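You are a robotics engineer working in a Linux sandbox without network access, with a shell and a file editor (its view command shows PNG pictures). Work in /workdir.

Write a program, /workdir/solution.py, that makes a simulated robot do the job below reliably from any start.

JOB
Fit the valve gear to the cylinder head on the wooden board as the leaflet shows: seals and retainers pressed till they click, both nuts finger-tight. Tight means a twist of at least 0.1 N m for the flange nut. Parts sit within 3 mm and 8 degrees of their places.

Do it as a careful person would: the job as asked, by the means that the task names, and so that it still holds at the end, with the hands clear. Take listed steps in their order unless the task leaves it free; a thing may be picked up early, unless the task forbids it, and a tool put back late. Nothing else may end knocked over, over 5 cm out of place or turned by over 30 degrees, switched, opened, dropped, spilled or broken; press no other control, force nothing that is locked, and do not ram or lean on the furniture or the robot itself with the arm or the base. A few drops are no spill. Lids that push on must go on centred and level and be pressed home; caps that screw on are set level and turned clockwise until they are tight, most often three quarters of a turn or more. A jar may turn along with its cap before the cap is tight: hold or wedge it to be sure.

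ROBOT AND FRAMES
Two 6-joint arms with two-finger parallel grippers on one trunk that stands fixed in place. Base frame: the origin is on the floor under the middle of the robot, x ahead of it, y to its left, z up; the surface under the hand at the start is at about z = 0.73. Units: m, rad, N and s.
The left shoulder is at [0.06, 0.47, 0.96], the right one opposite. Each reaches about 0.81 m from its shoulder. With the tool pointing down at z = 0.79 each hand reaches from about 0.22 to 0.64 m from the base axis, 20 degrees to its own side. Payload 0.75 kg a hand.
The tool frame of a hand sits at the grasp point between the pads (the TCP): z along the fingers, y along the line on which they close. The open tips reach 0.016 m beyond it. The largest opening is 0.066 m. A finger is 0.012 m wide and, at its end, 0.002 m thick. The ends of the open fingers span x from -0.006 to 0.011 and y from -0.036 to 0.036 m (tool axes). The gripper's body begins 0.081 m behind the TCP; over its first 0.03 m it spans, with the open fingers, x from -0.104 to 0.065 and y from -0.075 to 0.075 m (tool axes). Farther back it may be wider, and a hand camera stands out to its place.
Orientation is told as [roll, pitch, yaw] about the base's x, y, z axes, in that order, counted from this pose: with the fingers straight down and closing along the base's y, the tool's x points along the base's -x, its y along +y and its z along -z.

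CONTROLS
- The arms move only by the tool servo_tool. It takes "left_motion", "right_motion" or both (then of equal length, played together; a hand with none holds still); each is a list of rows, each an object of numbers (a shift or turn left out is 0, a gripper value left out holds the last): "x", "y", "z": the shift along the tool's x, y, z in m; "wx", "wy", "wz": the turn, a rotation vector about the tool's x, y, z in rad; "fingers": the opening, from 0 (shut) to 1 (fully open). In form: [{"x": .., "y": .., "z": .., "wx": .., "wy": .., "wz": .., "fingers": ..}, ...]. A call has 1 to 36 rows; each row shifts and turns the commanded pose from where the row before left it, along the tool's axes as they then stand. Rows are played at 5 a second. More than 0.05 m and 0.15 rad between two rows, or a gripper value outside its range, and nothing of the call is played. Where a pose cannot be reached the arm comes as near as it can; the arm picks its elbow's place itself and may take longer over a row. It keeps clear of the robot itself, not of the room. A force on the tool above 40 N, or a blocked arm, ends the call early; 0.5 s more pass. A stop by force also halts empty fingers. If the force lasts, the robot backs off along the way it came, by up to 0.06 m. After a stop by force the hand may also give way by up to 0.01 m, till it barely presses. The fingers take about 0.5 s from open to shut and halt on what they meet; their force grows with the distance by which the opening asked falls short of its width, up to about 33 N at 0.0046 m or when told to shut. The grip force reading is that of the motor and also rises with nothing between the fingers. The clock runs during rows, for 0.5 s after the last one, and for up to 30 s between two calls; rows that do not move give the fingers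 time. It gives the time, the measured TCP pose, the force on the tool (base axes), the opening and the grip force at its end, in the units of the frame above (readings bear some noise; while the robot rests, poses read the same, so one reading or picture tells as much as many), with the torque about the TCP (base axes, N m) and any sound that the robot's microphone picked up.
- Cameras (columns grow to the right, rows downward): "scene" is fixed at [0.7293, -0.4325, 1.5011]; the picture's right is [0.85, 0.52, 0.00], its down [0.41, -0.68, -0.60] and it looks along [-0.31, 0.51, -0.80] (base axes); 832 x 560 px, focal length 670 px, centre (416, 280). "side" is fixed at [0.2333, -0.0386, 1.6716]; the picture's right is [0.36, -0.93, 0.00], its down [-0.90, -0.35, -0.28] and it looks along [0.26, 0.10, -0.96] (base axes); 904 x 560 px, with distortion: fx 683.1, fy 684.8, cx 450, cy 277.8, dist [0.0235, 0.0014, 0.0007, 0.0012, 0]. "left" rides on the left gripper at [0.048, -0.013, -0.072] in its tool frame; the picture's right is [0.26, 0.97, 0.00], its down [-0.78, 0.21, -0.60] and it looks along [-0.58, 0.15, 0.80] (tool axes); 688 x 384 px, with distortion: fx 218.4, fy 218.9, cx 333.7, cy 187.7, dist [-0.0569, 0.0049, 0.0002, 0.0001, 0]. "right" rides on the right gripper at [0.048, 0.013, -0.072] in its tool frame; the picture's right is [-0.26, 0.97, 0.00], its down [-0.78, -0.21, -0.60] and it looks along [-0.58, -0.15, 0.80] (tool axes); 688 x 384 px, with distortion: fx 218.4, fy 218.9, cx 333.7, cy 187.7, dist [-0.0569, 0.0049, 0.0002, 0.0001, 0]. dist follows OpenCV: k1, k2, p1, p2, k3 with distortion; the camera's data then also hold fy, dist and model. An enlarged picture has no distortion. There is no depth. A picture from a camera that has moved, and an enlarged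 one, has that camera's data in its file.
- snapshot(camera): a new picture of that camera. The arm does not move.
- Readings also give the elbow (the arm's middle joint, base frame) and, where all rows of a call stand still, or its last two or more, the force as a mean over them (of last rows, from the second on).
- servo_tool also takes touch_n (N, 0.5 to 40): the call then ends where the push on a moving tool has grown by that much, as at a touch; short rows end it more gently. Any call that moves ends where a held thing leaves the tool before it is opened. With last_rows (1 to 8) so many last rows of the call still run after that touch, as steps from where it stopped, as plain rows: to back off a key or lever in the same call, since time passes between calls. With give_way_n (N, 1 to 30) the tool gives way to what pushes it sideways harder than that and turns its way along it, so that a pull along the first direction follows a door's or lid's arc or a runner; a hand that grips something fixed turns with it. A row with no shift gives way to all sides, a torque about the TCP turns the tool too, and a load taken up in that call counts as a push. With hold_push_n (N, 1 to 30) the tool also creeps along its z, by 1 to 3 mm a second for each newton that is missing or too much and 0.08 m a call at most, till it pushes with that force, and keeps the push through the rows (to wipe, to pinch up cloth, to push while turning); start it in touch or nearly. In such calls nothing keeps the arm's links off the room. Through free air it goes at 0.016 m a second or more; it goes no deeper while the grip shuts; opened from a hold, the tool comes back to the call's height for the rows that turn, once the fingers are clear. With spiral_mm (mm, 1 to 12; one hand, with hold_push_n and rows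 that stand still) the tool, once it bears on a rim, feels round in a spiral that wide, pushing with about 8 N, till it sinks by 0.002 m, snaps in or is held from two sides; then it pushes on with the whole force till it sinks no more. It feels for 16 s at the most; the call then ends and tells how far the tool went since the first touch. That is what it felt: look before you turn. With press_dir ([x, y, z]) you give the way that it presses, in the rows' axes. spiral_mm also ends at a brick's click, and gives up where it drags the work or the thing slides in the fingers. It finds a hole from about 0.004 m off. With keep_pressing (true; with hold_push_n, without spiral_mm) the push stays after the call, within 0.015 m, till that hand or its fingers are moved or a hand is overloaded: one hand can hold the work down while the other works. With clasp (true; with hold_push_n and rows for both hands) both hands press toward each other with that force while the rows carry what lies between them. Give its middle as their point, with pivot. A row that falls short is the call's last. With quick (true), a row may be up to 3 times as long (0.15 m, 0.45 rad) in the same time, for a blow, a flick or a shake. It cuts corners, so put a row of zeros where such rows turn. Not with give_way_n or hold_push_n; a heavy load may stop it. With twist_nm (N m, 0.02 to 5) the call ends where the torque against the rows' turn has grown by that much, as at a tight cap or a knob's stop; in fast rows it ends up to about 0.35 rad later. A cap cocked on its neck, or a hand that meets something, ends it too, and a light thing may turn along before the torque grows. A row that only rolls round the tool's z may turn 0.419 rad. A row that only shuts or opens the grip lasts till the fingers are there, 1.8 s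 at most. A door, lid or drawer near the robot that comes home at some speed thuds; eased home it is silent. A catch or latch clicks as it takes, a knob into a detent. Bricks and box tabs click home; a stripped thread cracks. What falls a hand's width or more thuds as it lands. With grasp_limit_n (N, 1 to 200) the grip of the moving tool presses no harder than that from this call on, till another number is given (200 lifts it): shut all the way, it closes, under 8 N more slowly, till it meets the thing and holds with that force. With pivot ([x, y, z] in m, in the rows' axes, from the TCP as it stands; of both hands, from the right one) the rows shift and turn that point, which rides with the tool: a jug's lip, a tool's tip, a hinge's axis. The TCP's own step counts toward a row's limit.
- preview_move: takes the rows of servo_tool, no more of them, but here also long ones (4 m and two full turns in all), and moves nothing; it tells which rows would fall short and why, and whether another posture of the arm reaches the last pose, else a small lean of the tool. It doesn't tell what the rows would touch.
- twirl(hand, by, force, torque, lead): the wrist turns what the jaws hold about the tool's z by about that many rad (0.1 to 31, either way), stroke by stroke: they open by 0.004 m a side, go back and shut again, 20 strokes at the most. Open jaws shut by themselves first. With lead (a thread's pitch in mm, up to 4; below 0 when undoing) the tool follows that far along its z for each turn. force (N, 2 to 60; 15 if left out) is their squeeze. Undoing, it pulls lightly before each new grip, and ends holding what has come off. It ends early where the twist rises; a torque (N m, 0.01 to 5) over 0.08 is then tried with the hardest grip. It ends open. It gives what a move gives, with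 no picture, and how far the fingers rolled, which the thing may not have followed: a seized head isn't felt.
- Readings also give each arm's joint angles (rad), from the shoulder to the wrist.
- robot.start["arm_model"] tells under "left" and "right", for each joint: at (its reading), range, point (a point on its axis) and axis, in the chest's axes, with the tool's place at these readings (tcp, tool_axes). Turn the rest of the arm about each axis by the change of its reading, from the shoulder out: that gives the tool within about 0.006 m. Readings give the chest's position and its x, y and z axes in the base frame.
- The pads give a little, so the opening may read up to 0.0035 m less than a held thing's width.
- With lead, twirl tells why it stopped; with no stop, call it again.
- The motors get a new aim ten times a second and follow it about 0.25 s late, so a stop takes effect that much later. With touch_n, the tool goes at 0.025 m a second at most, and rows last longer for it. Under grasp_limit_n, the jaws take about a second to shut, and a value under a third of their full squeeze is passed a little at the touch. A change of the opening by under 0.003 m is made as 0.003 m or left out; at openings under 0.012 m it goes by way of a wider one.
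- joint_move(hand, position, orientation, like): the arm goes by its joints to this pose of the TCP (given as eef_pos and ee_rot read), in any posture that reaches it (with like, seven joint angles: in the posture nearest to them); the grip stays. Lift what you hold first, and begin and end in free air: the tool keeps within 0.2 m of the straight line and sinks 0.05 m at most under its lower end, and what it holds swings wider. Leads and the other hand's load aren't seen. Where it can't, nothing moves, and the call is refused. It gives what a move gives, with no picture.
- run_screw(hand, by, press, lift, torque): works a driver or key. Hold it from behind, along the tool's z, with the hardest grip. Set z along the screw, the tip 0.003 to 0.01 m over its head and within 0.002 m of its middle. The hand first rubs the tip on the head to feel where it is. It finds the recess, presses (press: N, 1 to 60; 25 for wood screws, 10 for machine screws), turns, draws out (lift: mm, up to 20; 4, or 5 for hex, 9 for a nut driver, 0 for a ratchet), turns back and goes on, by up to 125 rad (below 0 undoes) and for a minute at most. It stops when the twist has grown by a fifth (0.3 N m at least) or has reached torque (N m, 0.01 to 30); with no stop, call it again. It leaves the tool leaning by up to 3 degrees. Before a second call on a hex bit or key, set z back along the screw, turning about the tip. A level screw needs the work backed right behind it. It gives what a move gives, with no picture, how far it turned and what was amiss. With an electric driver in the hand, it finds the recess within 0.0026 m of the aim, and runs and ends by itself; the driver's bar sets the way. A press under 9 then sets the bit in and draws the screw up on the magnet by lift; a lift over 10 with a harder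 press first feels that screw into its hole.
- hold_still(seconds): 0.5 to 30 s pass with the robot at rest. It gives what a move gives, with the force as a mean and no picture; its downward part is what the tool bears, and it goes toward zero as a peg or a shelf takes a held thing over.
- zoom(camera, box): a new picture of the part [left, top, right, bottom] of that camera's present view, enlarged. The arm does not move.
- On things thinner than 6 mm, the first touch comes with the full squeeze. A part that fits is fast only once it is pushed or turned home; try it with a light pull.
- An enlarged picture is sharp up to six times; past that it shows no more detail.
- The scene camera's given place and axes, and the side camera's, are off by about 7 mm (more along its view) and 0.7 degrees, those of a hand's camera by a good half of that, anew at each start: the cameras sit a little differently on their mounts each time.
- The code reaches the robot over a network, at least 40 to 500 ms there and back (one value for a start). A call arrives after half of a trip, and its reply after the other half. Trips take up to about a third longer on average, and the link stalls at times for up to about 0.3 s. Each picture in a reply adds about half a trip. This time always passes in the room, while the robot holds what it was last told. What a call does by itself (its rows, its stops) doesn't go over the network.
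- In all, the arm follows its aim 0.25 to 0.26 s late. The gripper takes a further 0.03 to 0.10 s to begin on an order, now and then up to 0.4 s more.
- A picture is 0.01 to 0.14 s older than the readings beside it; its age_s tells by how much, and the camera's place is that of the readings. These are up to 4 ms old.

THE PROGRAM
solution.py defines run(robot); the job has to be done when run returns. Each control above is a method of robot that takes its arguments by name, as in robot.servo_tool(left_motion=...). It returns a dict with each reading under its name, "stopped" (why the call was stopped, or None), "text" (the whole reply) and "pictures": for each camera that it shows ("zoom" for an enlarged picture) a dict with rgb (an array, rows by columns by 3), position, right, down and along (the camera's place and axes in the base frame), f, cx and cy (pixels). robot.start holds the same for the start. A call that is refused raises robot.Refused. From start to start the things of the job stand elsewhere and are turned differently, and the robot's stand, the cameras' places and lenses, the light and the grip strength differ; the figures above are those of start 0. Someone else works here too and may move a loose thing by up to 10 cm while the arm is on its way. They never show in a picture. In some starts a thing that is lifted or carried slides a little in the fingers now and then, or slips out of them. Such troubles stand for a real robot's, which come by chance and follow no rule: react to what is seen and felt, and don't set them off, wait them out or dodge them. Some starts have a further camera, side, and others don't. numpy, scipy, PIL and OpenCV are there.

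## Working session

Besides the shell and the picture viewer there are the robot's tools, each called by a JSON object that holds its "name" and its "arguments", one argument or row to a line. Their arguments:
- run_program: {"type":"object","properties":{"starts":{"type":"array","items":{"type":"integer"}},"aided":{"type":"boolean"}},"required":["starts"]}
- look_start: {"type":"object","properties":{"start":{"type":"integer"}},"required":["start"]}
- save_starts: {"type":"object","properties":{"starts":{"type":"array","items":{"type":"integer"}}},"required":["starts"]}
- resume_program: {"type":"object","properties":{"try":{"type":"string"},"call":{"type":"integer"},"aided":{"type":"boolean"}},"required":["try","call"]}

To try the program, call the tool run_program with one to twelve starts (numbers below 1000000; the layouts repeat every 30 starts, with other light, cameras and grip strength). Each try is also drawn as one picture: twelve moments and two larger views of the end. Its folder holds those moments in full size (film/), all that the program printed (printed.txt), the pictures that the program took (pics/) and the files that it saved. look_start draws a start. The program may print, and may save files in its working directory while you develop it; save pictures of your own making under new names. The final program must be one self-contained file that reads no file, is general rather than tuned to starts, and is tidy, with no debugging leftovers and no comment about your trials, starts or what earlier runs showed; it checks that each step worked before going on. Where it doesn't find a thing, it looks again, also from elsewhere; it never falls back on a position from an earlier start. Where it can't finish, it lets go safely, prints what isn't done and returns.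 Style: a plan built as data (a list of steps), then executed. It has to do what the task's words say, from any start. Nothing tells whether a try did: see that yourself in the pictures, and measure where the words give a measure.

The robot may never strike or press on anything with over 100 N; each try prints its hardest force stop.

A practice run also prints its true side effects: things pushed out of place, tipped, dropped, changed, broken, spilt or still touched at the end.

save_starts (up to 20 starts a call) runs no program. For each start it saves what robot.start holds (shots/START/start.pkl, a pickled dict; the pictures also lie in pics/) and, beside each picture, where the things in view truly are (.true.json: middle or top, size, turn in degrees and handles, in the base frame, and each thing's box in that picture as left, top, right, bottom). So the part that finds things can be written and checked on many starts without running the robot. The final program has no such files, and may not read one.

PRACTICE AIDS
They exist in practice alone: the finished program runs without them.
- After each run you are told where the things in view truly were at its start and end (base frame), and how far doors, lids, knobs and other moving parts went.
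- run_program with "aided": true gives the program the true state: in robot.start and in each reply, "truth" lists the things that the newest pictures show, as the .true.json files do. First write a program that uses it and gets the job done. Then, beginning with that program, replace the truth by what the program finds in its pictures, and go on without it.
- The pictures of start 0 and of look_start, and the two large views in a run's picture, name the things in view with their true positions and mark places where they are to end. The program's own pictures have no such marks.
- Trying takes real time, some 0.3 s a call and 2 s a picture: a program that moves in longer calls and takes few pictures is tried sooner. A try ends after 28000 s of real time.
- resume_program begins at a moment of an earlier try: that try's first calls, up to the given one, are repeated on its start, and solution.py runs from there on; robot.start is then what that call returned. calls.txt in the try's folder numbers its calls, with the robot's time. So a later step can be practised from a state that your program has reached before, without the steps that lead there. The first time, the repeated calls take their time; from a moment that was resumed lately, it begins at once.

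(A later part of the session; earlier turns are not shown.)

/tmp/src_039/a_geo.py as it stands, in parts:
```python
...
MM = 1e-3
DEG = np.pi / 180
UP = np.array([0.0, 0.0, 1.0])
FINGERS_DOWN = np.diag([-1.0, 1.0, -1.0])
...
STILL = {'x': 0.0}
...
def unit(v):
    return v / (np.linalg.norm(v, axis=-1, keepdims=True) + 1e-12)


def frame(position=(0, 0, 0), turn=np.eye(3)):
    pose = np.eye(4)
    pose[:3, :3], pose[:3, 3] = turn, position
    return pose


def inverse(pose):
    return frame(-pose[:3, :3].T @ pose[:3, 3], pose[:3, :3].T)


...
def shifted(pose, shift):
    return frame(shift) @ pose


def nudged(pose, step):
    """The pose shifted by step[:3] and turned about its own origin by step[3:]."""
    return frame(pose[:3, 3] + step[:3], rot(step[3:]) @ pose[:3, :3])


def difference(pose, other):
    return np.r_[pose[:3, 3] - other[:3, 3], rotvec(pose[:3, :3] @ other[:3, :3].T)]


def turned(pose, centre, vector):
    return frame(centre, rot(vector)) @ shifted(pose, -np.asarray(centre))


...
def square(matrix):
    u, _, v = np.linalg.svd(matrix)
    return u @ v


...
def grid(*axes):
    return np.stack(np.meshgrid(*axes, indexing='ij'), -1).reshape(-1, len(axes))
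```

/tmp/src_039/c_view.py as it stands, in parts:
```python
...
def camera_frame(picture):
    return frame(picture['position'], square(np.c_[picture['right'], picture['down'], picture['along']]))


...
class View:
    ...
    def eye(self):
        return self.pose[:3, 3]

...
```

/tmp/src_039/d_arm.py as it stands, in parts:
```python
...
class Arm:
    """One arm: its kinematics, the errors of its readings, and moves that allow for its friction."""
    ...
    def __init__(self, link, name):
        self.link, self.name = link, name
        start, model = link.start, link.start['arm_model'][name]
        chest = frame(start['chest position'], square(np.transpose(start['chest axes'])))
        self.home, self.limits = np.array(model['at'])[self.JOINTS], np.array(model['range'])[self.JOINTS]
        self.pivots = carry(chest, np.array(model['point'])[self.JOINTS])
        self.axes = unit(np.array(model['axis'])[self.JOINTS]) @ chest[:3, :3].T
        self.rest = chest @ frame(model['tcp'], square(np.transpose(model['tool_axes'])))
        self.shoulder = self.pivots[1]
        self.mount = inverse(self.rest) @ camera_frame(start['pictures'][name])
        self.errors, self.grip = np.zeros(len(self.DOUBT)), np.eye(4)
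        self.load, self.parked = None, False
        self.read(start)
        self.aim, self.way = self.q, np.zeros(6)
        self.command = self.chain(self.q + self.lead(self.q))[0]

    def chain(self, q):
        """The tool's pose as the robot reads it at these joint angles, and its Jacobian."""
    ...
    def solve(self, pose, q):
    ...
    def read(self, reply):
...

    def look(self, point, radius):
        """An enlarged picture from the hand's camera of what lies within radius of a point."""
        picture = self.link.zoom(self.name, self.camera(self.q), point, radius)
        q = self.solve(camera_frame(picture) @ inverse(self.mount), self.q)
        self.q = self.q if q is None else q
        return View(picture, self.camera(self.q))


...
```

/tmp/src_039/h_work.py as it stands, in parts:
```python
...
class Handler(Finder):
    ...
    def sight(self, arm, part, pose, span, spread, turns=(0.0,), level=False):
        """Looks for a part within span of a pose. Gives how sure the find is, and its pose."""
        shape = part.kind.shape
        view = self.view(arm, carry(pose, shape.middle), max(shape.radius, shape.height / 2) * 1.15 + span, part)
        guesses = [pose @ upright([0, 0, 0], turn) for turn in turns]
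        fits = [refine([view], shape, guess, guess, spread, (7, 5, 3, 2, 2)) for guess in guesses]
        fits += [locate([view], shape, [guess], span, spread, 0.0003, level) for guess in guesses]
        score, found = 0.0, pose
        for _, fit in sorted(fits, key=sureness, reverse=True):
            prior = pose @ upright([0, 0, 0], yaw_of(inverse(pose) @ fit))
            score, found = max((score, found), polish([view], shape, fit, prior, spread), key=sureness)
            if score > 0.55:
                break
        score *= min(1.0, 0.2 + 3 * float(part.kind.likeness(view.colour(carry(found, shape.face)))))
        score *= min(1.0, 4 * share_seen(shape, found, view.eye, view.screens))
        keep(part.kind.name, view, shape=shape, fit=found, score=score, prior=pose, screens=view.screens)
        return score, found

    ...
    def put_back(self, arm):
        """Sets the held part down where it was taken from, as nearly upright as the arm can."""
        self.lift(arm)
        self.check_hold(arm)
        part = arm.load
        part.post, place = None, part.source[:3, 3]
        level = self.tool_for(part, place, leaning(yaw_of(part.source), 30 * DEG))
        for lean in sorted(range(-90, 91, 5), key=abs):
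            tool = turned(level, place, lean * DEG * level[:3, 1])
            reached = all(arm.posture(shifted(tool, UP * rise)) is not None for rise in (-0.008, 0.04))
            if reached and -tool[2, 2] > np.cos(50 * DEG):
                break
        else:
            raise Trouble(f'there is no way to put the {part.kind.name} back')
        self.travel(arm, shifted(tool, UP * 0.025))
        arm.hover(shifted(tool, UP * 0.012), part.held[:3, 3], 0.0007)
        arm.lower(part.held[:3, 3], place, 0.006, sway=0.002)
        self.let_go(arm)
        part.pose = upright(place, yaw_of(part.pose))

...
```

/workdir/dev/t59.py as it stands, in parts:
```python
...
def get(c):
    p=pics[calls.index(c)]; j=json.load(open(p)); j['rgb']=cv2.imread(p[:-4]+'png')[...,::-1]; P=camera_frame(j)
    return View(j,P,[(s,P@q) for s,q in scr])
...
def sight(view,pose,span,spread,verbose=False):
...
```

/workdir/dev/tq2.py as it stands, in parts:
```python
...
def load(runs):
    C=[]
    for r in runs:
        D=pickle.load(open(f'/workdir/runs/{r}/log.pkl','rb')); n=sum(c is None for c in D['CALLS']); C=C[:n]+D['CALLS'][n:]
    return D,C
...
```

View /workdir/v/a.png

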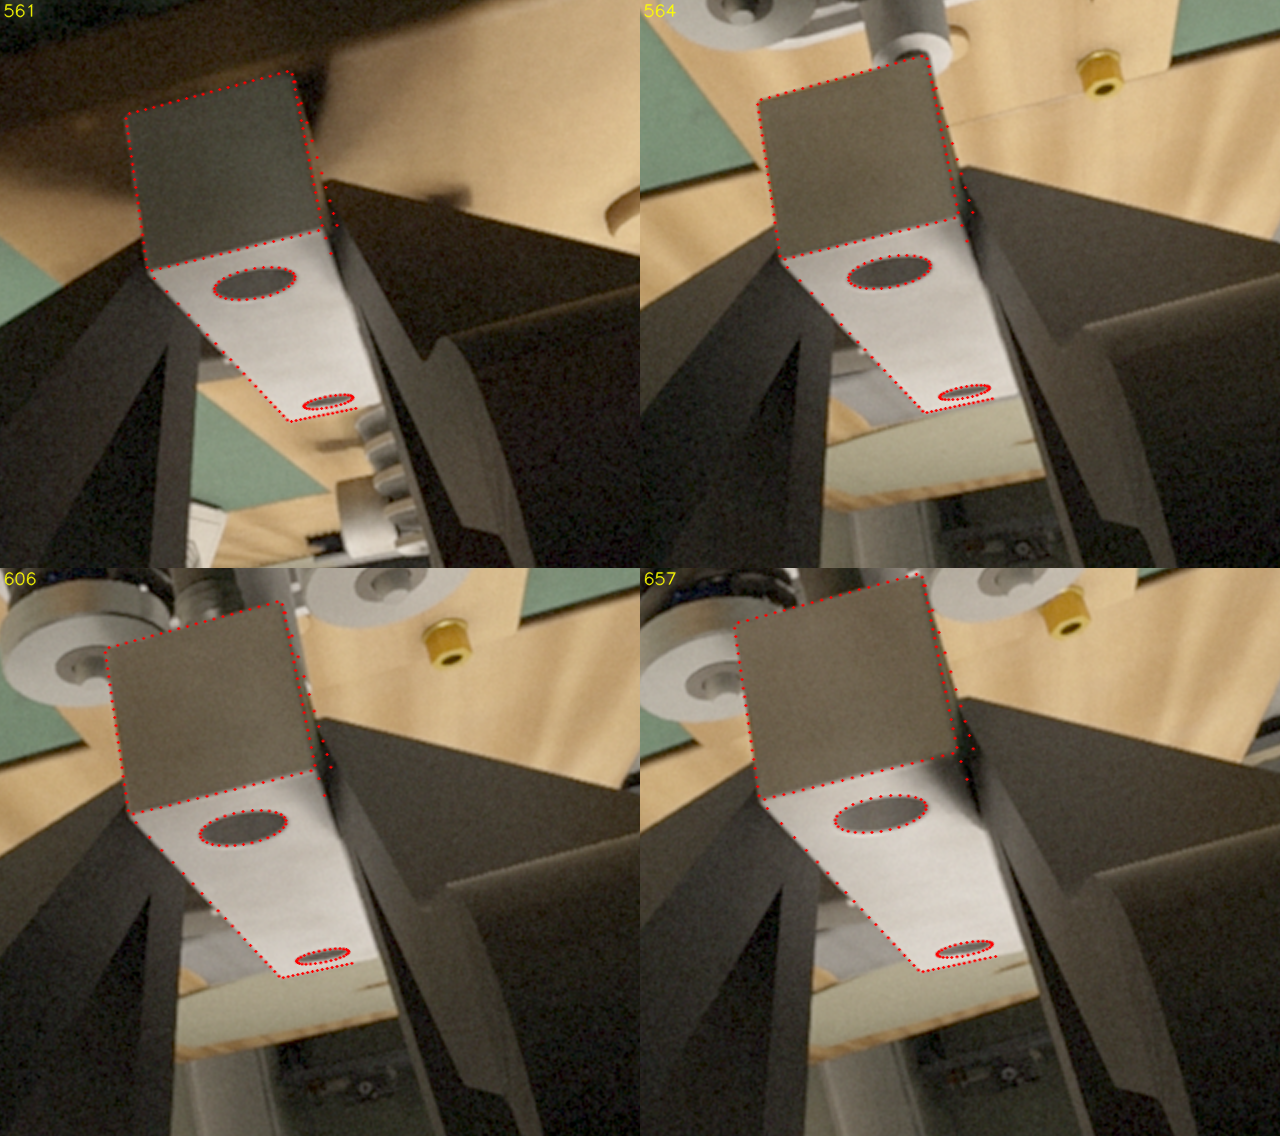

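```bash
cd /workdir/dev; cat ../src/a_geo.py | sed -n 28,105p; cat > t61.py <<'E'
from lib import *
np.set_printoptions(precision=4,suppress=True,linewidth=200)
print(np.linalg.svd(pickle.load(open('rel0.pkl','rb'))[:3,:3])[1])
for run in('029_start13','028_start13','029_start26'):
    D=pickle.load(open(f'/workdir/runs/{run}/log.pkl','rb'))
    for l in D['LOG']:
        if 'carrier' in l['tag']:
            print(run,l['call'],round(l['score'],2),round(l['pic']['f']),np.linalg.svd(l['pose'][:3,:3])[1],np.linalg.svd(l['fit'][:3,:3])[1],(inverse(l['pose'])@l['fit'])[:3,3]*1e3)
E
python3 t61.py
```

```text
# ---------------------------------------------------------------- geometry

def rot(vector):
    return cv2.Rodrigues(np.array(vector, float))[0]


def rotvec(matrix):
    return Rotation.from_matrix(matrix).as_rotvec()


def unit(v):
    return v / (np.linalg.norm(v, axis=-1, keepdims=True) + 1e-12)


def frame(position=(0, 0, 0), turn=np.eye(3)):
    pose = np.eye(4)
    pose[:3, :3], pose[:3, 3] = turn, position
    return pose


def inverse(pose):
    return frame(-pose[:3, :3].T @ pose[:3, 3], pose[:3, :3].T)


def carry(pose, points):
    return np.asarray(points) @ pose[:3, :3].T + pose[:3, 3]


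def shifted(pose, shift):
    return frame(shift) @ pose


def nudged(pose, step):
    """The pose shifted by step[:3] and turned about its own origin by step[3:]."""
    return frame(pose[:3, 3] + step[:3], rot(step[3:]) @ pose[:3, :3])


def difference(pose, other):
    return np.r_[pose[:3, 3] - other[:3, 3], rotvec(pose[:3, :3] @ other[:3, :3].T)]


def turned(pose, centre, vector):
    return frame(centre, rot(vector)) @ shifted(pose, -np.asarray(centre))


def upright(position, yaw=0.0):
    return frame(position, rot(UP * yaw))


def yaw_of(pose):
    return np.arctan2(pose[1, 0], pose[0, 0])


def wrapped(angle, period):
    return (angle + period / 2) % period - period / 2


def square(matrix):
    u, _, v = np.linalg.svd(matrix)
    return u @ v


def leaning(heading, tilt):
    """Tool axes with the fingers leaning towards heading and closing along a level line."""
    return rot(UP * heading) @ rot([0, -tilt, 0]) @ FINGERS_DOWN


def apart(pose, other):
    """The level distance between two poses."""
    return np.hypot(*(pose - other)[:2, 3])


def grid(*axes):
    return np.stack(np.meshgrid(*axes, indexing='ij'), -1).reshape(-1, len(axes))


[1. 1. 1.]
029_start13 536 0.75 449 [1. 1. 1.] [1. 1. 1.] [ -1.8047 -33.4401 152.5214]
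029_start13 538 0.74 474 [1. 1. 1.] [1. 1. 1.] [ -0.2577 -26.7903 140.2175]
029_start13 547 0.72 421 [1. 1. 1.] [1. 1. 1.] [  0.7803 -13.3442 125.3895]
029_start13 550 0.77 429 [1. 1. 1.] [1. 1. 1.] [  0.6677 -13.2938 125.9441]
029_start13 572 0.72 432 [1. 1. 1.] [1. 1. 1.] [  0.4491 -13.0704 126.1238]
029_start13 576 0.73 446 [1. 1. 1.] [1. 1. 1.] [  0.9106 -37.0086 137.8364]
028_start13 528 0.73 447 [1. 1. 1.] [1. 1. 1.] [ -2.3121 -35.7119 152.7788]
028_start13 530 0.74 478 [1. 1. 1.] [1. 1. 1.] [  0.6896 -26.5094 141.3512]
028_start13 539 0.71 422 [1. 1. 1.] [1. 1. 1.] [  0.9124 -13.0524 125.233 ]
028_start13 542 0.77 429 [1. 1. 1.] [1. 1. 1.] [  0.833  -12.9917 126.7827]
028_start13 554 0.77 434 [1. 1. 1.] [1. 1. 1.] [  0.7762 -12.6818 127.0824]
028_start13 564 0.76 437 [1. 1. 1.] [1. 1. 1.] [  0.7851 -12.474  127.1136]
028_start13 572 0.74 437 [1. 1. 1.] [1. 1. 1.] [  0.7798 -12.3252 127.256 ]
028_start13 583 0.74 437 [1. 1. 1.] [1. 1. 1.] [  0.7731 -12.2403 127.266 ]
028_start13 596 0.75 437 [1. 1. 1.] [1. 1. 1.] [  0.7841 -12.0501 127.17  ]
028_start13 606 0.74 437 [1. 1. 1.] [1. 1. 1.] [  0.8155 -11.8111 127.1509]
028_start13 613 0.75 434 [1. 1. 1.] [1. 1. 1.] [  0.8066 -11.811  127.2328]
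028_start13 625 0.75 434 [1. 1. 1.] [1. 1. 1.] [  0.8596 -11.582  127.1135]
028_start13 634 0.74 434 [1. 1. 1.] [1. 1. 1.] [  0.8722 -11.4447 127.2048]
028_start13 641 0.74 437 [1. 1. 1.] [1. 1. 1.] [  0.8867 -11.2973 127.238 ]
028_start13 661 0.73 444 [1. 1. 1.] [1. 1. 1.] [ -0.7644 -34.7779 147.8689]
028_start13 663 0.73 475 [1. 1. 1.] [1. 1. 1.] [ -0.3309 -25.7181 140.6569]
028_start13 673 0.73 420 [1. 1. 1.] [1. 1. 1.] [  0.4362 -13.0786 124.8677]
028_start13 676 0.75 429 [1. 1. 1.] [1. 1. 1.] [  0.2744 -13.0434 126.1083]
028_start13 683 0.75 434 [1. 1. 1.] [1. 1. 1.] [  0.3546 -12.7385 126.2238]
028_start13 696 0.76 432 [1. 1. 1.] [1. 1. 1.] [  0.5018 -12.3299 126.2321]
028_start13 707 0.75 433 [1. 1. 1.] [1. 1. 1.] [  0.5341 -12.1742 126.2061]
028_start13 723 0.75 432 [1. 1. 1.] [1. 1. 1.] [  0.5976 -11.7728 126.1694]
028_start13 735 0.76 432 [1. 1. 1.] [1. 1. 1.] [  0.7427 -10.8255 126.0268]
028_start13 755 0.74 450 [1. 1. 1.] [1. 1. 1.] [ -3.274  -39.5762 150.9812]
028_start13 757 0.73 472 [1. 1. 1.] [1. 1. 1.] [  0.0479 -26.7334 139.8916]
028_start13 766 0.71 422 [1. 1. 1.] [1. 1. 1.] [  0.4085 -12.9505 125.1453]
028_start13 769 0.77 429 [1. 1. 1.] [1. 1. 1.] [  0.3337 -12.9073 126.5025]
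028_start13 781 0.77 434 [1. 1. 1.] [1. 1. 1.] [  0.4329 -12.4948 126.6981]
028_start13 794 0.75 434 [1. 1. 1.] [1. 1. 1.] [  0.5281 -12.1084 126.8132]
028_start13 802 0.76 436 [1. 1. 1.] [1. 1. 1.] [  0.5712 -12.1631 126.7351]
028_start13 811 0.73 434 [1. 1. 1.] [1. 1. 1.] [  0.6692 -11.5611 126.8866]
028_start13 821 0.39 434 [1. 1. 1.] [1. 1. 1.] [  0.2336 -12.8623 127.6667]
028_start13 829 0.75 438 [1. 1. 1.] [1. 1. 1.] [  0.1882 -13.9101 127.0946]
028_start13 847 0.73 445 [1. 1. 1.] [1. 1. 1.] [ -0.5041 -37.2413 147.9009]
028_start13 849 0.73 475 [1. 1. 1.] [1. 1. 1.] [ -0.4379 -26.7711 141.0282]
028_start13 859 0.69 414 [1. 1. 1.] [1. 1. 1.] [  0.4964 -11.9714 123.799 ]
028_start13 862 0.77 424 [1. 1. 1.] [1. 1. 1.] [  0.3861 -11.8974 125.365 ]
028_start13 881 0.67 430 [1. 1. 1.] [1. 1. 1.] [  0.1341 -11.5805 125.5083]
028_start13 885 0.68 441 [1. 1. 1.] [1. 1. 1.] [  0.0694 -40.9955 137.5332]
029_start26 577 0.75 431 [1. 1. 1.] [1. 1. 1.] [ -3.7111 -39.4165 147.45  ]
029_start26 579 0.75 461 [1. 1. 1.] [1. 1. 1.] [ -4.07   -28.6938 135.6843]
029_start26 588 0.73 411 [1. 1. 1.] [1. 1. 1.] [ -2.0939 -15.7744 120.7273]
029_start26 591 0.77 412 [1. 1. 1.] [1. 1. 1.] [ -2.2113 -15.7908 121.0299]
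029_start26 606 0.76 412 [1. 1. 1.] [1. 1. 1.] [ -2.2747 -15.7871 121.011 ]
029_start26 610 0.69 394 [1. 1. 1.] [1. 1. 1.] [ -5.7675 -43.6722 126.9057]
```

```bash
cd /workdir/dev; cat > t62.py <<'E'
from t59 import *
for run in('029_start13','028_start13','029_start26'):
    D=pickle.load(open(f'/workdir/runs/{run}/log.pkl','rb')); last=None; out=[]
    for l in D['LOG']:
        if 'carrier' in l['tag']:
            pr=inverse(l['pose'])@l['prior']
            if last is not None: out.append((l['call'],(difference(pr,last)[:3]*1e3).round(1).tolist()))
            last=inverse(l['pose'])@l['fit']
    print(run,[o for o in out if max(map(abs,o[1]))<4][:14])
rel0=pickle.load(open('rel0.pkl','rb'))
for c in(586,606):
    v=get(c); true=v.pose@rel0; ray=unit(true[:3,3]-v.eye)
    for e in(-6,-3,3,6,10):
        p=shifted(true,ray*e*MM); out=[]
        for k in range(4):
            s,p=sight(v,p,0.003,[0.001]*3+[0.05]*3); out.append((round(s,2),round(float((p-true)[:3,3]@ray*1e3),1)))
        print(c,e,out)
E
python3 t62.py
```

```text
029_start13 [(550, [-0.3, 1.3, 1.6]), (572, [-0.1, 1.1, 1.9])]
028_start13 [(542, [-0.4, 1.4, 1.5]), (554, [-0.4, 1.3, 1.9]), (564, [-0.4, 1.2, 1.8]), (572, [-0.4, 1.0, 1.6]), (583, [-0.5, 1.3, 1.6]), (596, [-0.5, 1.1, 1.8]), (606, [-0.6, 0.9, 1.6]), (613, [-0.3, 1.0, 1.6]), (625, [-0.1, 1.1, 1.6]), (634, [-0.1, 1.0, 1.6]), (641, [-0.4, 1.1, 1.7]), (676, [-0.4, 1.2, 1.5]), (683, [-0.4, 1.2, 1.7]), (696, [-0.1, 1.0, 1.7])]
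029_start26 [(591, [-0.8, -0.0, 0.0]), (606, [-1.2, -0.1, 0.4])]
586 -6 [(0.59, -5.7), (0.6, -5.6), (0.6, -5.6), (0.6, -5.6)]
586 -3 [(0.62, -2.9), (0.62, -2.9), (0.62, -2.9), (0.62, -2.9)]
586 3 [(0.63, 2.1), (0.64, 1.7), (0.7, 0.5), (0.72, -0.2)]
586 6 [(0.55, 5.5), (0.55, 5.3), (0.55, 5.0), (0.56, 4.8)]
586 10 [(0.45, 9.8), (0.45, 9.7), (0.45, 9.7), (0.45, 9.7)]
606 -6 [(0.6, -5.2), (0.61, -4.8), (0.62, -4.7), (0.62, -4.6)]
606 -3 [(0.62, -3.2), (0.63, -3.3), (0.62, -3.4), (0.62, -3.4)]
606 3 [(0.63, 2.0), (0.65, 1.5), (0.67, 1.1), (0.69, 0.2)]
606 6 [(0.55, 5.7), (0.55, 5.6), (0.55, 5.4), (0.55, 5.2)]
606 10 [(0.43, 9.8), (0.43, 9.8), (0.43, 9.7), (0.43, 9.7)]
```

```bash
cd /workdir/dev; cat > t63.py <<'E'
from lib import *
np.set_printoptions(precision=1,suppress=True,linewidth=200)
def told(r,n): return frame(r[n+'_eef_pos'],Rotation.from_euler('xyz',r[n+'_ee_rot']).as_matrix()@FINGERS_DOWN)
class L: pass
for run in sys.argv[1:]:
    R='/workdir/runs/'+run; D=pickle.load(open(R+'/log.pkl','rb')); C=D['CALLS']; st=D['start']
    pics=sorted(glob.glob(R+'/pics/*_zoom.json'),key=lambda p:int(p.split('/')[-1].split('_')[0]))
    zc=[i for i,c in enumerate(C) if c and c[0]=='zoom']; pics=pics[-len(zc):]
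    link=L(); link.start=st
    for n in('left','right'):
        a=Arm(link,n); M=[];Q=[]
        for i,p in zip(zc,pics):
            if C[i][1]['camera']==n and C[i-1] and C[i-1][0]=='servo_tool':
                T=told(C[i-1][2],n); cam=camera_frame(json.load(open(p)))
                M.append(difference(inverse(T)@cam,a.mount)*1e3)
                a.read(C[i-1][2]); Q.append(difference(a.chain(a.q)[0],T)*1e3)
        print(run,n,len(M),'mount-start',np.median(M,0),'sd',np.std(M,0),'| start told mount',difference(inverse(told(st,n))@camera_frame(st['pictures'][n]),a.mount)*1e3,'| read err',np.median(Q,0)[:3])
print({k:v for k,v in st.items() if k not in('pictures','text','arm_model')}); print(st['arm_model']['right']['tcp'],C[40][2]); print(json.load(open(pics[10])))
E
python3 t63.py 029_start13 029_start26 029_start22 029_start23 029_start25 029_start27 028_start17 028_start18
```

```text
029_start13 left 94 mount-start [ 0.  -0.2 -0.6 -0.3  0.1  0. ] sd [0.2 0.3 0.2 0.8 0.7 0.7] | start told mount [ 0.1  0.2 -0.2 -0.2  0.3  0.3] | read err [-0.1  0.1  0. ]
029_start13 right 99 mount-start [ 1.3  0.5 -0.4  0.3  0.5 -0.1] sd [0.3 0.3 0.3 1.  0.8 0.9] | start told mount [-0.   0.4  0.  -0.8 -0.4 -0.3] | read err [0.  0.1 0. ]
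029_start26 left 99 mount-start [ 0.3  0.2  0.1 -0.6  0.3  0.4] sd [0.3 0.2 0.2 0.9 1.1 0.8] | start told mount [ 0.1  0.1  0.1  0.3 -1.  -0.2] | read err [ 0. -0.  0.]
029_start26 right 101 mount-start [-0.1  0.8 -0.3  0.8  0.2 -0.4] sd [0.2 0.3 0.2 0.8 0.7 0.7] | start told mount [ 0.1 -0.  -0.1 -1.3  0.3  0.9] | read err [0. 0. 0.]
029_start22 left 107 mount-start [-0.3  0.3  0.2 -0.4  1.2  1.1] sd [0.4 0.4 0.3 0.9 1.1 0.7] | start told mount [-0.   0.2 -0.   1.   0.5  0.3] | read err [ 0. -0. -0.]
029_start22 right 104 mount-start [ 0.3 -0.7  0.3  1.9 -0.2 -0.2] sd [0.3 0.5 0.2 1.2 0.8 0.8] | start told mount [-0.1  0.   0.1  0.1  0.5  0.5] | read err [ 0.  0. -0.]
029_start23 left 107 mount-start [ 0.4 -0.1 -0.3  0.8  0.3  0.3] sd [0.4 0.3 0.3 0.9 0.8 0.8] | start told mount [-0.  -0.1  0.1 -0.4  0.2  0.3] | read err [-0.  0.  0.]
029_start23 right 104 mount-start [ 0.7  0.6 -0.5  0.2 -1.1  0.3] sd [0.2 0.4 0.3 0.8 1.1 0.6] | start told mount [ 0.1 -0.1  0.3  0.2 -0.8  0.1] | read err [-0. -0. -0.]
029_start25 left 105 mount-start [-0.5 -0.5 -0.8  0.1  0.2  0.2] sd [0.3 0.4 0.3 1.2 0.7 0.7] | start told mount [-0.3  0.1 -0.1 -0.5 -0.3  0.5] | read err [ 0. -0.  0.]
029_start25 right 102 mount-start [ 1.1 -0.1 -0.5 -0.2 -1.6  0.7] sd [0.5 0.2 0.4 1.2 1.  0.8] | start told mount [-0.2  0.1 -0.3  1.1  0.5  0.3] | read err [0. 0. 0.]
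029_start27 left 101 mount-start [ 0.1 -0.1 -0.   0.8  0.5 -0.1] sd [0.5 0.2 0.3 1.  0.7 0.6] | start told mount [ 0.1 -0.2  0.1 -0.4 -0.9 -0.1] | read err [ 0. -0. -0.]
029_start27 right 107 mount-start [ 0.4  0.7 -0.9  1.1 -0.3 -0.3] sd [0.3 0.5 0.4 0.9 0.8 0.8] | start told mount [-0.1  0.1 -0.1  0.5 -0.5  0.4] | read err [ 0.  0. -0.]
028_start17 left 113 mount-start [-0.2  0.3  0.8 -0.5 -0.3 -0.3] sd [0.3 0.4 0.2 0.7 0.8 0.9] | start told mount [-0.1 -0.1  0.2  0.  -0.6 -0.8] | read err [ 0. -0. -0.]
028_start17 right 115 mount-start [-0.1 -0.4  0.4 -0.3  0.3 -0.2] sd [0.3 0.3 0.2 0.8 0.8 0.6] | start told mount [-0.1  0.   0.2  0.5 -0.4 -0.7] | read err [ 0.1  0.  -0. ]
028_start18 left 106 mount-start [ 0.7  0.1  0.  -0.3 -0.2  0. ] sd [0.4 0.3 0.3 1.  0.7 1. ] | start told mount [0.2 0.6 0.1 0.5 0.6 0.1] | read err [-0.1  0.1  0. ]
028_start18 right 105 mount-start [-0.   0.7 -0.2 -0.2 -0.2 -0.1] sd [0.2 0.4 0.2 0.7 0.8 0.6] | start told mount [-0.   0.3 -0.   0.3  0.9  0.8] | read err [ 0.1  0.1 -0. ]
{'stopped': None, 't': 0.0, 'left_eef_pos': [0.3324, 0.1223, 0.9972], 'left_ee_rot': [0.009, 0.007, 0.0], 'left_contact_force': [-0.6, 0.1, 0.3], 'left_ft_torque': [0.04, -0.01, -0.01], 'left_grip_width': 0.0661, 'left_grip_force': 0.0, 'left_joint angles': [0.906, 0.3, 0.0, 1.377, 0.002, 1.477, 0.904], 'left_elbow': [0.1501, 0.3548, 1.2289], 'right_eef_pos': [0.3315, -0.1237, 1.0458], 'right_ee_rot': [-0.01, 0.01, 0.002], 'right_contact_force': [0.3, 0.0, 0.1], 'right_ft_torque': [0.06, 0.02, -0.02], 'right_grip_width': 0.0661, 'right_grip_force': 0.1, 'right_joint angles': [0.904, 0.291, 0.0, 1.229, 0.003, 1.637, 0.902], 'right_elbow': [0.1488, -0.3568, 1.23], 'chest position': [-0.0, 0.0003, 0.9599], 'chest axes': [[1.0, 0.0004, 0.0], [-0.0004, 1.0, 0.0], [0.0,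 0.0, 1.0]]}
[0.3314, -0.1239, 0.0859] {'stopped': None, 't': 105.8, 'left_eef_pos': [0.3048, 0.3638, 1.0035], 'left_ee_rot': [0.056, -0.187, -0.482], 'left_contact_force': [2.2, -1.5, 0.1], 'left_ft_torque': [0.01, 0.0, 0.04], 'left_grip_width': 0.0661, 'left_grip_force': 0.1, 'left_joint angles': [0.447, -0.408, 0.0, 2.18, -0.054, 1.183, -0.016], 'left_elbow': [0.0021, 0.4979, 1.259], 'right_eef_pos': [0.5044, -0.0957, 0.9284], 'right_ee_rot': [0.131, -0.911, 1.097], 'right_contact_force': [11.2, 7.6, -4.1], 'right_ft_torque': [-0.09, 0.1, 0.15], 'right_grip_width': 0.0661, 'right_grip_force': 0.0, 'right_joint angles': [0.513, 0.489, 0.0, 1.593, 1.143, 0.637, -1.471], 'right_elbow': [0.229, -0.3751, 1.197], "right joints allow a turn about the tool's z of": [4.538, -1.571], 'chest position': [-0.0, 0.0003, 0.9599], 'chest axes': [[1.0, 0.0, 0.0], [0.0, 1.0, 0.0], [0.0, 0.0, 1.0]]}
{'position': [0.3422, 0.0632, 0.9312], 'right': [0.2169, 0.9635, -0.1568], 'down': [0.0633, 0.1465, 0.9872], 'along': [0.9741, -0.2241, -0.0291], 'f': 445.4, 'cx': 337.4, 'cy': 412.0, 'age_s': 0.024}
```

```bash
cd /workdir/dev; cat > t64.py <<'E'
from lib import *
np.set_printoptions(precision=2,suppress=True,linewidth=200)
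def told(r,n): return frame(r[n+'_eef_pos'],Rotation.from_euler('xyz',r[n+'_ee_rot']).as_matrix()@FINGERS_DOWN)
class L: pass
for run in sys.argv[1:]:
    R='/workdir/runs/'+run; D=pickle.load(open(R+'/log.pkl','rb')); C=D['CALLS']; st=D['start']
    pics=sorted(glob.glob(R+'/pics/*_zoom.json'),key=lambda p:int(p.split('/')[-1].split('_')[0]))
    zc=[i for i,c in enumerate(C) if c and c[0]=='zoom']; pics=pics[-len(zc):]
    link=L(); link.start=st
    for n in('left','right'):
        a=Arm(link,n); A=[];Y=[];W=[];still=[];again=[];prev=None
        for i,p in zip(zc,pics):
            cam=camera_frame(json.load(open(p)))
            if C[i][1]['camera']==n and C[i-1] and C[i-1][0]=='servo_tool':
                a.read(C[i-1][2]); T=a.chain(a.q)[0]
                A.append(np.c_[T[:3,:3],np.eye(3)]); Y.append((cam[:3,3]-(T@a.mount)[:3,3])*1e3); W.append(difference(cam,T@a.mount)[3:]*1e3)
                still.append(C[i-1][1][n+'_motion'][-1]==STILL if n+'_motion' in C[i-1][1] else True)
            elif C[i][1]['camera']==n and prev is not None and C[i-1][1].get('camera')==n: again.append(np.linalg.norm((cam-prev)[:3,3])*1e3)
            prev=cam
        A=np.array(A);Y=np.array(Y);still=np.array(still)
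        x=np.linalg.lstsq(A.reshape(-1,6),Y.ravel(),rcond=None)[0]; r=Y-A@x
        print(run,n,'raw rms',np.sqrt((Y**2).sum(1).mean()).round(2),'tool',x[:3],'base',x[3:],'res',r[still].std(0),'moving',r[~still].std(0),'max',np.abs(r).max().round(2),'rot',np.std(W,0),'again',np.round(np.max(again+[0]),2))
E
python3 t64.py 029_start13 029_start26 029_start22 029_start25 029_start27 028_start17
```

```text
029_start13 left raw rms 0.75 tool [-0.59 -0.6  -0.31] base [-0.44  0.46 -0.08] res [0.15 0.14 0.2 ] moving [0.18 0.09 0.29] max 0.83 rot [0.54 0.49 0.56] again 0.81
029_start13 right raw rms 1.57 tool [ 0.55  0.92 -0.81] base [ 0.06 -0.71 -0.77] res [0.19 0.16 0.23] moving [0.12 0.13 0.16] max 0.66 rot [0.56 0.49 0.96] again 0.4
029_start26 left raw rms 0.61 tool [ 0.26 -0.49  0.08] base [ 0.32  0.68 -0.01] res [0.16 0.16 0.21] moving [0.12 0.16 0.13] max 1.45 rot [0.74 0.78 0.74] again 1.34
029_start26 right raw rms 0.9 tool [-0.8   0.25 -0.66] base [-0.68 -0.17 -0.7 ] res [0.15 0.14 0.16] moving [0.18 0.09 0.1 ] max 0.47 rot [0.52 0.64 0.58] again 0.36
029_start22 left raw rms 0.76 tool [ 0.4   1.23 -0.05] base [ 0.41 -1.12  0.17] res [0.15 0.14 0.18] moving [0.15 0.08 0.14] max 0.62 rot [1.1  0.6  0.51] again 0.65
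029_start22 right raw rms 0.98 tool [ 0.44 -0.85 -1.28] base [ 0.32  0.93 -1.35] res [0.12 0.17 0.23] moving [0.07 0.07 0.12] max 1.44 rot [0.71 0.93 0.59] again 0.32
029_start25 left raw rms 1.2 tool [-1.21 -0.5  -0.21] base [-0.97  0.36  0.12] res [0.17 0.18 0.26] moving [0.11 0.18 0.28] max 1.41 rot [0.82 0.56 0.62] again 0.97
029_start25 right raw rms 1.35 tool [ 0.24  0.73 -1.39] base [ 0.51 -0.76 -1.24] res [0.19 0.17 0.22] moving [0.17 0.2  0.12] max 0.76 rot [0.94 1.03 0.87] again 0.82
029_start27 left raw rms 0.74 tool [ 0.19 -1.22  0.41] base [0.21 1.24 0.27] res [0.18 0.17 0.33] moving [0.18 0.17 0.2 ] max 2.24 rot [0.7  0.69 0.5 ] again 1.12
029_start27 right raw rms 1.28 tool [-0.84  0.6  -1.32] base [-0.73 -0.63 -1.11] res [0.16 0.19 0.28] moving [0.07 0.18 0.16] max 1.81 rot [0.65 0.85 0.63] again 0.91
028_start17 left raw rms 0.99 tool [0.65 0.56 0.56] base [ 0.66 -0.57  0.21] res [0.15 0.19 0.25] moving [0.15 0.09 0.16] max 1.35 rot [0.59 0.51 0.7 ] again 0.51
028_start17 right raw rms 0.72 tool [-0.2  -0.86 -0.83] base [-0.06  0.77 -1.09] res [0.12 0.13 0.18] moving [0.11 0.12 0.2 ] max 0.67 rot [0.63 0.5  0.52] again 0.22
```

```bash
cd /workdir/dev; cat > t65.py <<'E'
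from lib import *
np.set_printoptions(precision=2,suppress=True,linewidth=200)
def told(r,n): return frame(r[n+'_eef_pos'],Rotation.from_euler('xyz',r[n+'_ee_rot']).as_matrix()@FINGERS_DOWN)
class L: pass
for run in sys.argv[1:]:
    R='/workdir/runs/'+run; D=pickle.load(open(R+'/log.pkl','rb')); C=D['CALLS']; st=D['start']
    pics=sorted(glob.glob(R+'/pics/*_zoom.json'),key=lambda p:int(p.split('/')[-1].split('_')[0]))
    zc=[i for i,c in enumerate(C) if c and c[0]=='zoom']; pics=pics[-len(zc):]
    link=L(); link.start=st
    for n in('left','right'):
        a=Arm(link,n); A=[];Y=[];Z=[];W=[]
        for i,p in zip(zc,pics):
            cam=camera_frame(json.load(open(p)))
            if C[i][1]['camera']==n and C[i-1] and C[i-1][0]=='servo_tool':
                r=C[i-1][2]; J=a.chain(np.array(r[n+'_joint angles'])[a.JOINTS])[0]; T=told(r,n)
                A.append(np.c_[J[:3,:3],np.eye(3)]); Y.append((cam[:3,3]-(J@a.mount)[:3,3])*1e3); Z.append((T-J)[:3,3]*1e3); W.append(difference(cam,J@a.mount)[3:]*1e3)
        A=np.array(A); out=[]
        for V in(Y,Z,W):
            V=np.array(V); x=np.linalg.lstsq(A.reshape(-1,6),V.ravel(),rcond=None)[0]; out+=[x[3:],(V-A@x).std(0)]
        print(run,n,'camera-joints base',*out[:2],'| told-joints base',*out[2:4],'| camrot base',*out[4:])
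E
python3 t65.py 029_start13 029_start26 029_start22 029_start25 029_start27 028_start17
```

```text
029_start13 left camera-joints base [-0.53  0.34 -0.12] [0.25 0.29 0.44] | told-joints base [ 0.   -0.23 -0.02] [0.27 0.33 0.44] | camrot base [-0.16 -0.81  0.49] [0.89 0.93 0.99]
029_start13 right camera-joints base [ 0.21 -0.98 -0.91] [0.33 0.3  0.44] | told-joints base [ 0.12 -0.35 -0.1 ] [0.36 0.3  0.46] | camrot base [-0.39 -0.44 -0.63] [0.85 1.07 1.15]
029_start26 left camera-joints base [0.3  0.72 0.12] [0.25 0.28 0.38] | told-joints base [-0.02  0.06  0.17] [0.25 0.31 0.47] | camrot base [ 0.79 -1.27  0.14] [0.85 0.93 1.03]
029_start26 right camera-joints base [-0.63 -0.17 -0.87] [0.28 0.27 0.39] | told-joints base [ 0.03  0.01 -0.23] [0.29 0.3  0.47] | camrot base [ 0.18 -1.13 -0.06] [0.83 0.9  0.92]
029_start22 left camera-joints base [ 0.35 -1.27  0.04] [0.27 0.29 0.4 ] | told-joints base [-0.07 -0.16 -0.16] [0.3  0.32 0.45] | camrot base [ 1.26 -2.15  0.37] [0.8  0.92 0.92]
029_start22 right camera-joints base [ 0.26  0.92 -1.19] [0.26 0.27 0.46] | told-joints base [-0.1  -0.03  0.15] [0.31 0.31 0.46] | camrot base [ 1.55 -2.11  1.75] [0.87 0.98 0.91]
029_start25 left camera-joints base [-0.96  0.23  0.16] [0.3  0.29 0.42] | told-joints base [ 0.02 -0.12  0.12] [0.29 0.33 0.44] | camrot base [0.78 0.71 1.02] [1.04 0.87 0.99]
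029_start25 right camera-joints base [ 0.29 -0.63 -1.41] [0.3  0.28 0.4 ] | told-joints base [-0.26  0.1  -0.16] [0.3  0.3  0.41] | camrot base [0.51 1.24 0.81] [0.86 1.22 1.21]
029_start27 left camera-joints base [0.08 1.27 0.23] [0.26 0.3  0.52] | told-joints base [-0.19  0.07 -0.08] [0.28 0.29 0.49] | camrot base [ 0.81 -0.3  -1.56] [0.9  0.98 0.71]
029_start27 right camera-joints base [-0.74 -0.6  -1.27] [0.26 0.3  0.45] | told-joints base [-0.03  0.02 -0.18] [0.29 0.31 0.42] | camrot base [ 0.53  0.15 -1.75] [0.89 0.93 0.98]
028_start17 left camera-joints base [ 0.66 -0.6   0.22] [0.28 0.34 0.38] | told-joints base [-0.    0.02  0.02] [0.31 0.34 0.36] | camrot base [-0.25  0.1   0.11] [0.93 0.71 0.86]
028_start17 right camera-joints base [-0.29  0.77 -0.94] [0.28 0.25 0.42] | told-joints base [-0.32 -0.06  0.1 ] [0.33 0.3  0.47] | camrot base [-0.26  0.45  0.82] [0.92 0.95 0.91]
```

```bash
cd /workdir; python3 - <<'E'
def sub(f,a,b):
    s=open(f).read(); assert s.count(a)==1,(f,a,s.count(a)); open(f,'w').write(s.replace(a,b))
sub('src/d_arm.py','''        self.load, self.parked = None, False
''','''        self.load, self.parked, self.offsets = None, False, []
''')
sub('src/d_arm.py','''    def look(self, point, radius):''','''    def pictured(self, picture):
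        """The tool's pose as a picture tells it, less the steady offset that the pictures have from the readings."""
        told, read = camera_frame(picture), self.chain(self.q)[0] @ self.mount
        self.offsets.append(np.c_[read[:3, :3], np.eye(3), difference(told, read).reshape(2, 3).T])
        terms, gaps = np.hsplit(np.vstack(self.offsets), [6])
        offset = terms[-3:] @ np.linalg.lstsq(terms, gaps, rcond=None)[0]
        return nudged(told, -offset.T.ravel()) @ inverse(self.mount)

    def look(self, point, radius):''')
sub('src/d_arm.py','self.solve(camera_frame(picture) @ inverse(self.mount), self.q)','self.solve(self.pictured(picture), self.q)')
sub('src/h_work.py','''span, part)
        guesses =''','''span, part)
        if part is arm.load:  # the picture has told anew where the hand is
            pose = arm.tool() @ part.held
        guesses =''')
sub('src/h_work.py','''        for lean in sorted(range(-90, 91, 5), key=abs):
            tool = turned(level, place, lean * DEG * level[:3, 1])
''','''        for lean, turn in sorted(grid(range(-90, 91, 5), range(-45, 46, 15)) * DEG, key=lambda way: np.abs(way) @ [4, 1]):
            tool = turned(turned(level, place, lean * level[:3, 1]), place, UP * turn)
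''')
E
cd dev; cat > t66.py <<'E'
from lib import *
np.set_printoptions(precision=2,suppress=True,linewidth=200)
class L: pass
for run in sys.argv[1:]:
    R='/workdir/runs/'+run; D=pickle.load(open(R+'/log.pkl','rb')); C=D['CALLS']; st=D['start']
    pics=sorted(glob.glob(R+'/pics/*_zoom.json'),key=lambda p:int(p.split('/')[-1].split('_')[0]))
    zc=[i for i,c in enumerate(C) if c and c[0]=='zoom']; pics=pics[-len(zc):]
    link=L(); link.start=st
    for n in('left','right'):
        a=Arm(link,n); old=[];new=[]
        for i,p in zip(zc,pics):
            if C[i][1]['camera']==n:
                j=json.load(open(p))
                if C[i-1][0]=='servo_tool': a.read(C[i-1][2])
                T=a.chain(a.q)[0]; old.append(difference(camera_frame(j)@inverse(a.mount),T)*1e3); P=a.pictured(j); new.append(difference(P,T)*1e3); a.q=a.solve(P,a.q)
        print(run,n,'old',np.sqrt(np.square(old).mean(0)),'new',np.sqrt(np.square(new).mean(0)))
E
python3 t66.py 029_start13 029_start25 029_start22; cd ..; dev/mk.sh e18
```

```text
029_start13 left old [0.48 0.21 0.53 0.75 0.53 0.54] new [0.14 0.13 0.23 0.43 0.42 0.48]
029_start13 right old [1.08 1.06 0.44 0.53 0.58 0.85] new [0.16 0.13 0.22 0.39 0.43 0.82]
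029_start25 left old [0.53 0.51 1.01 0.77 0.56 0.57] new [0.15 0.17 0.29 0.64 0.45 0.55]
029_start25 right old [0.5  1.15 0.26 1.98 0.96 0.93] new [0.17 0.15 0.24 0.52 0.8  0.75]
029_start22 left old [0.67 0.21 0.25 1.75 0.57 0.98] new [0.14 0.13 0.18 0.37 0.44 0.44]
029_start22 right old [0.8  0.42 0.52 0.74 2.05 0.91] new [0.12 0.14 0.22 0.43 0.42 0.48]
```

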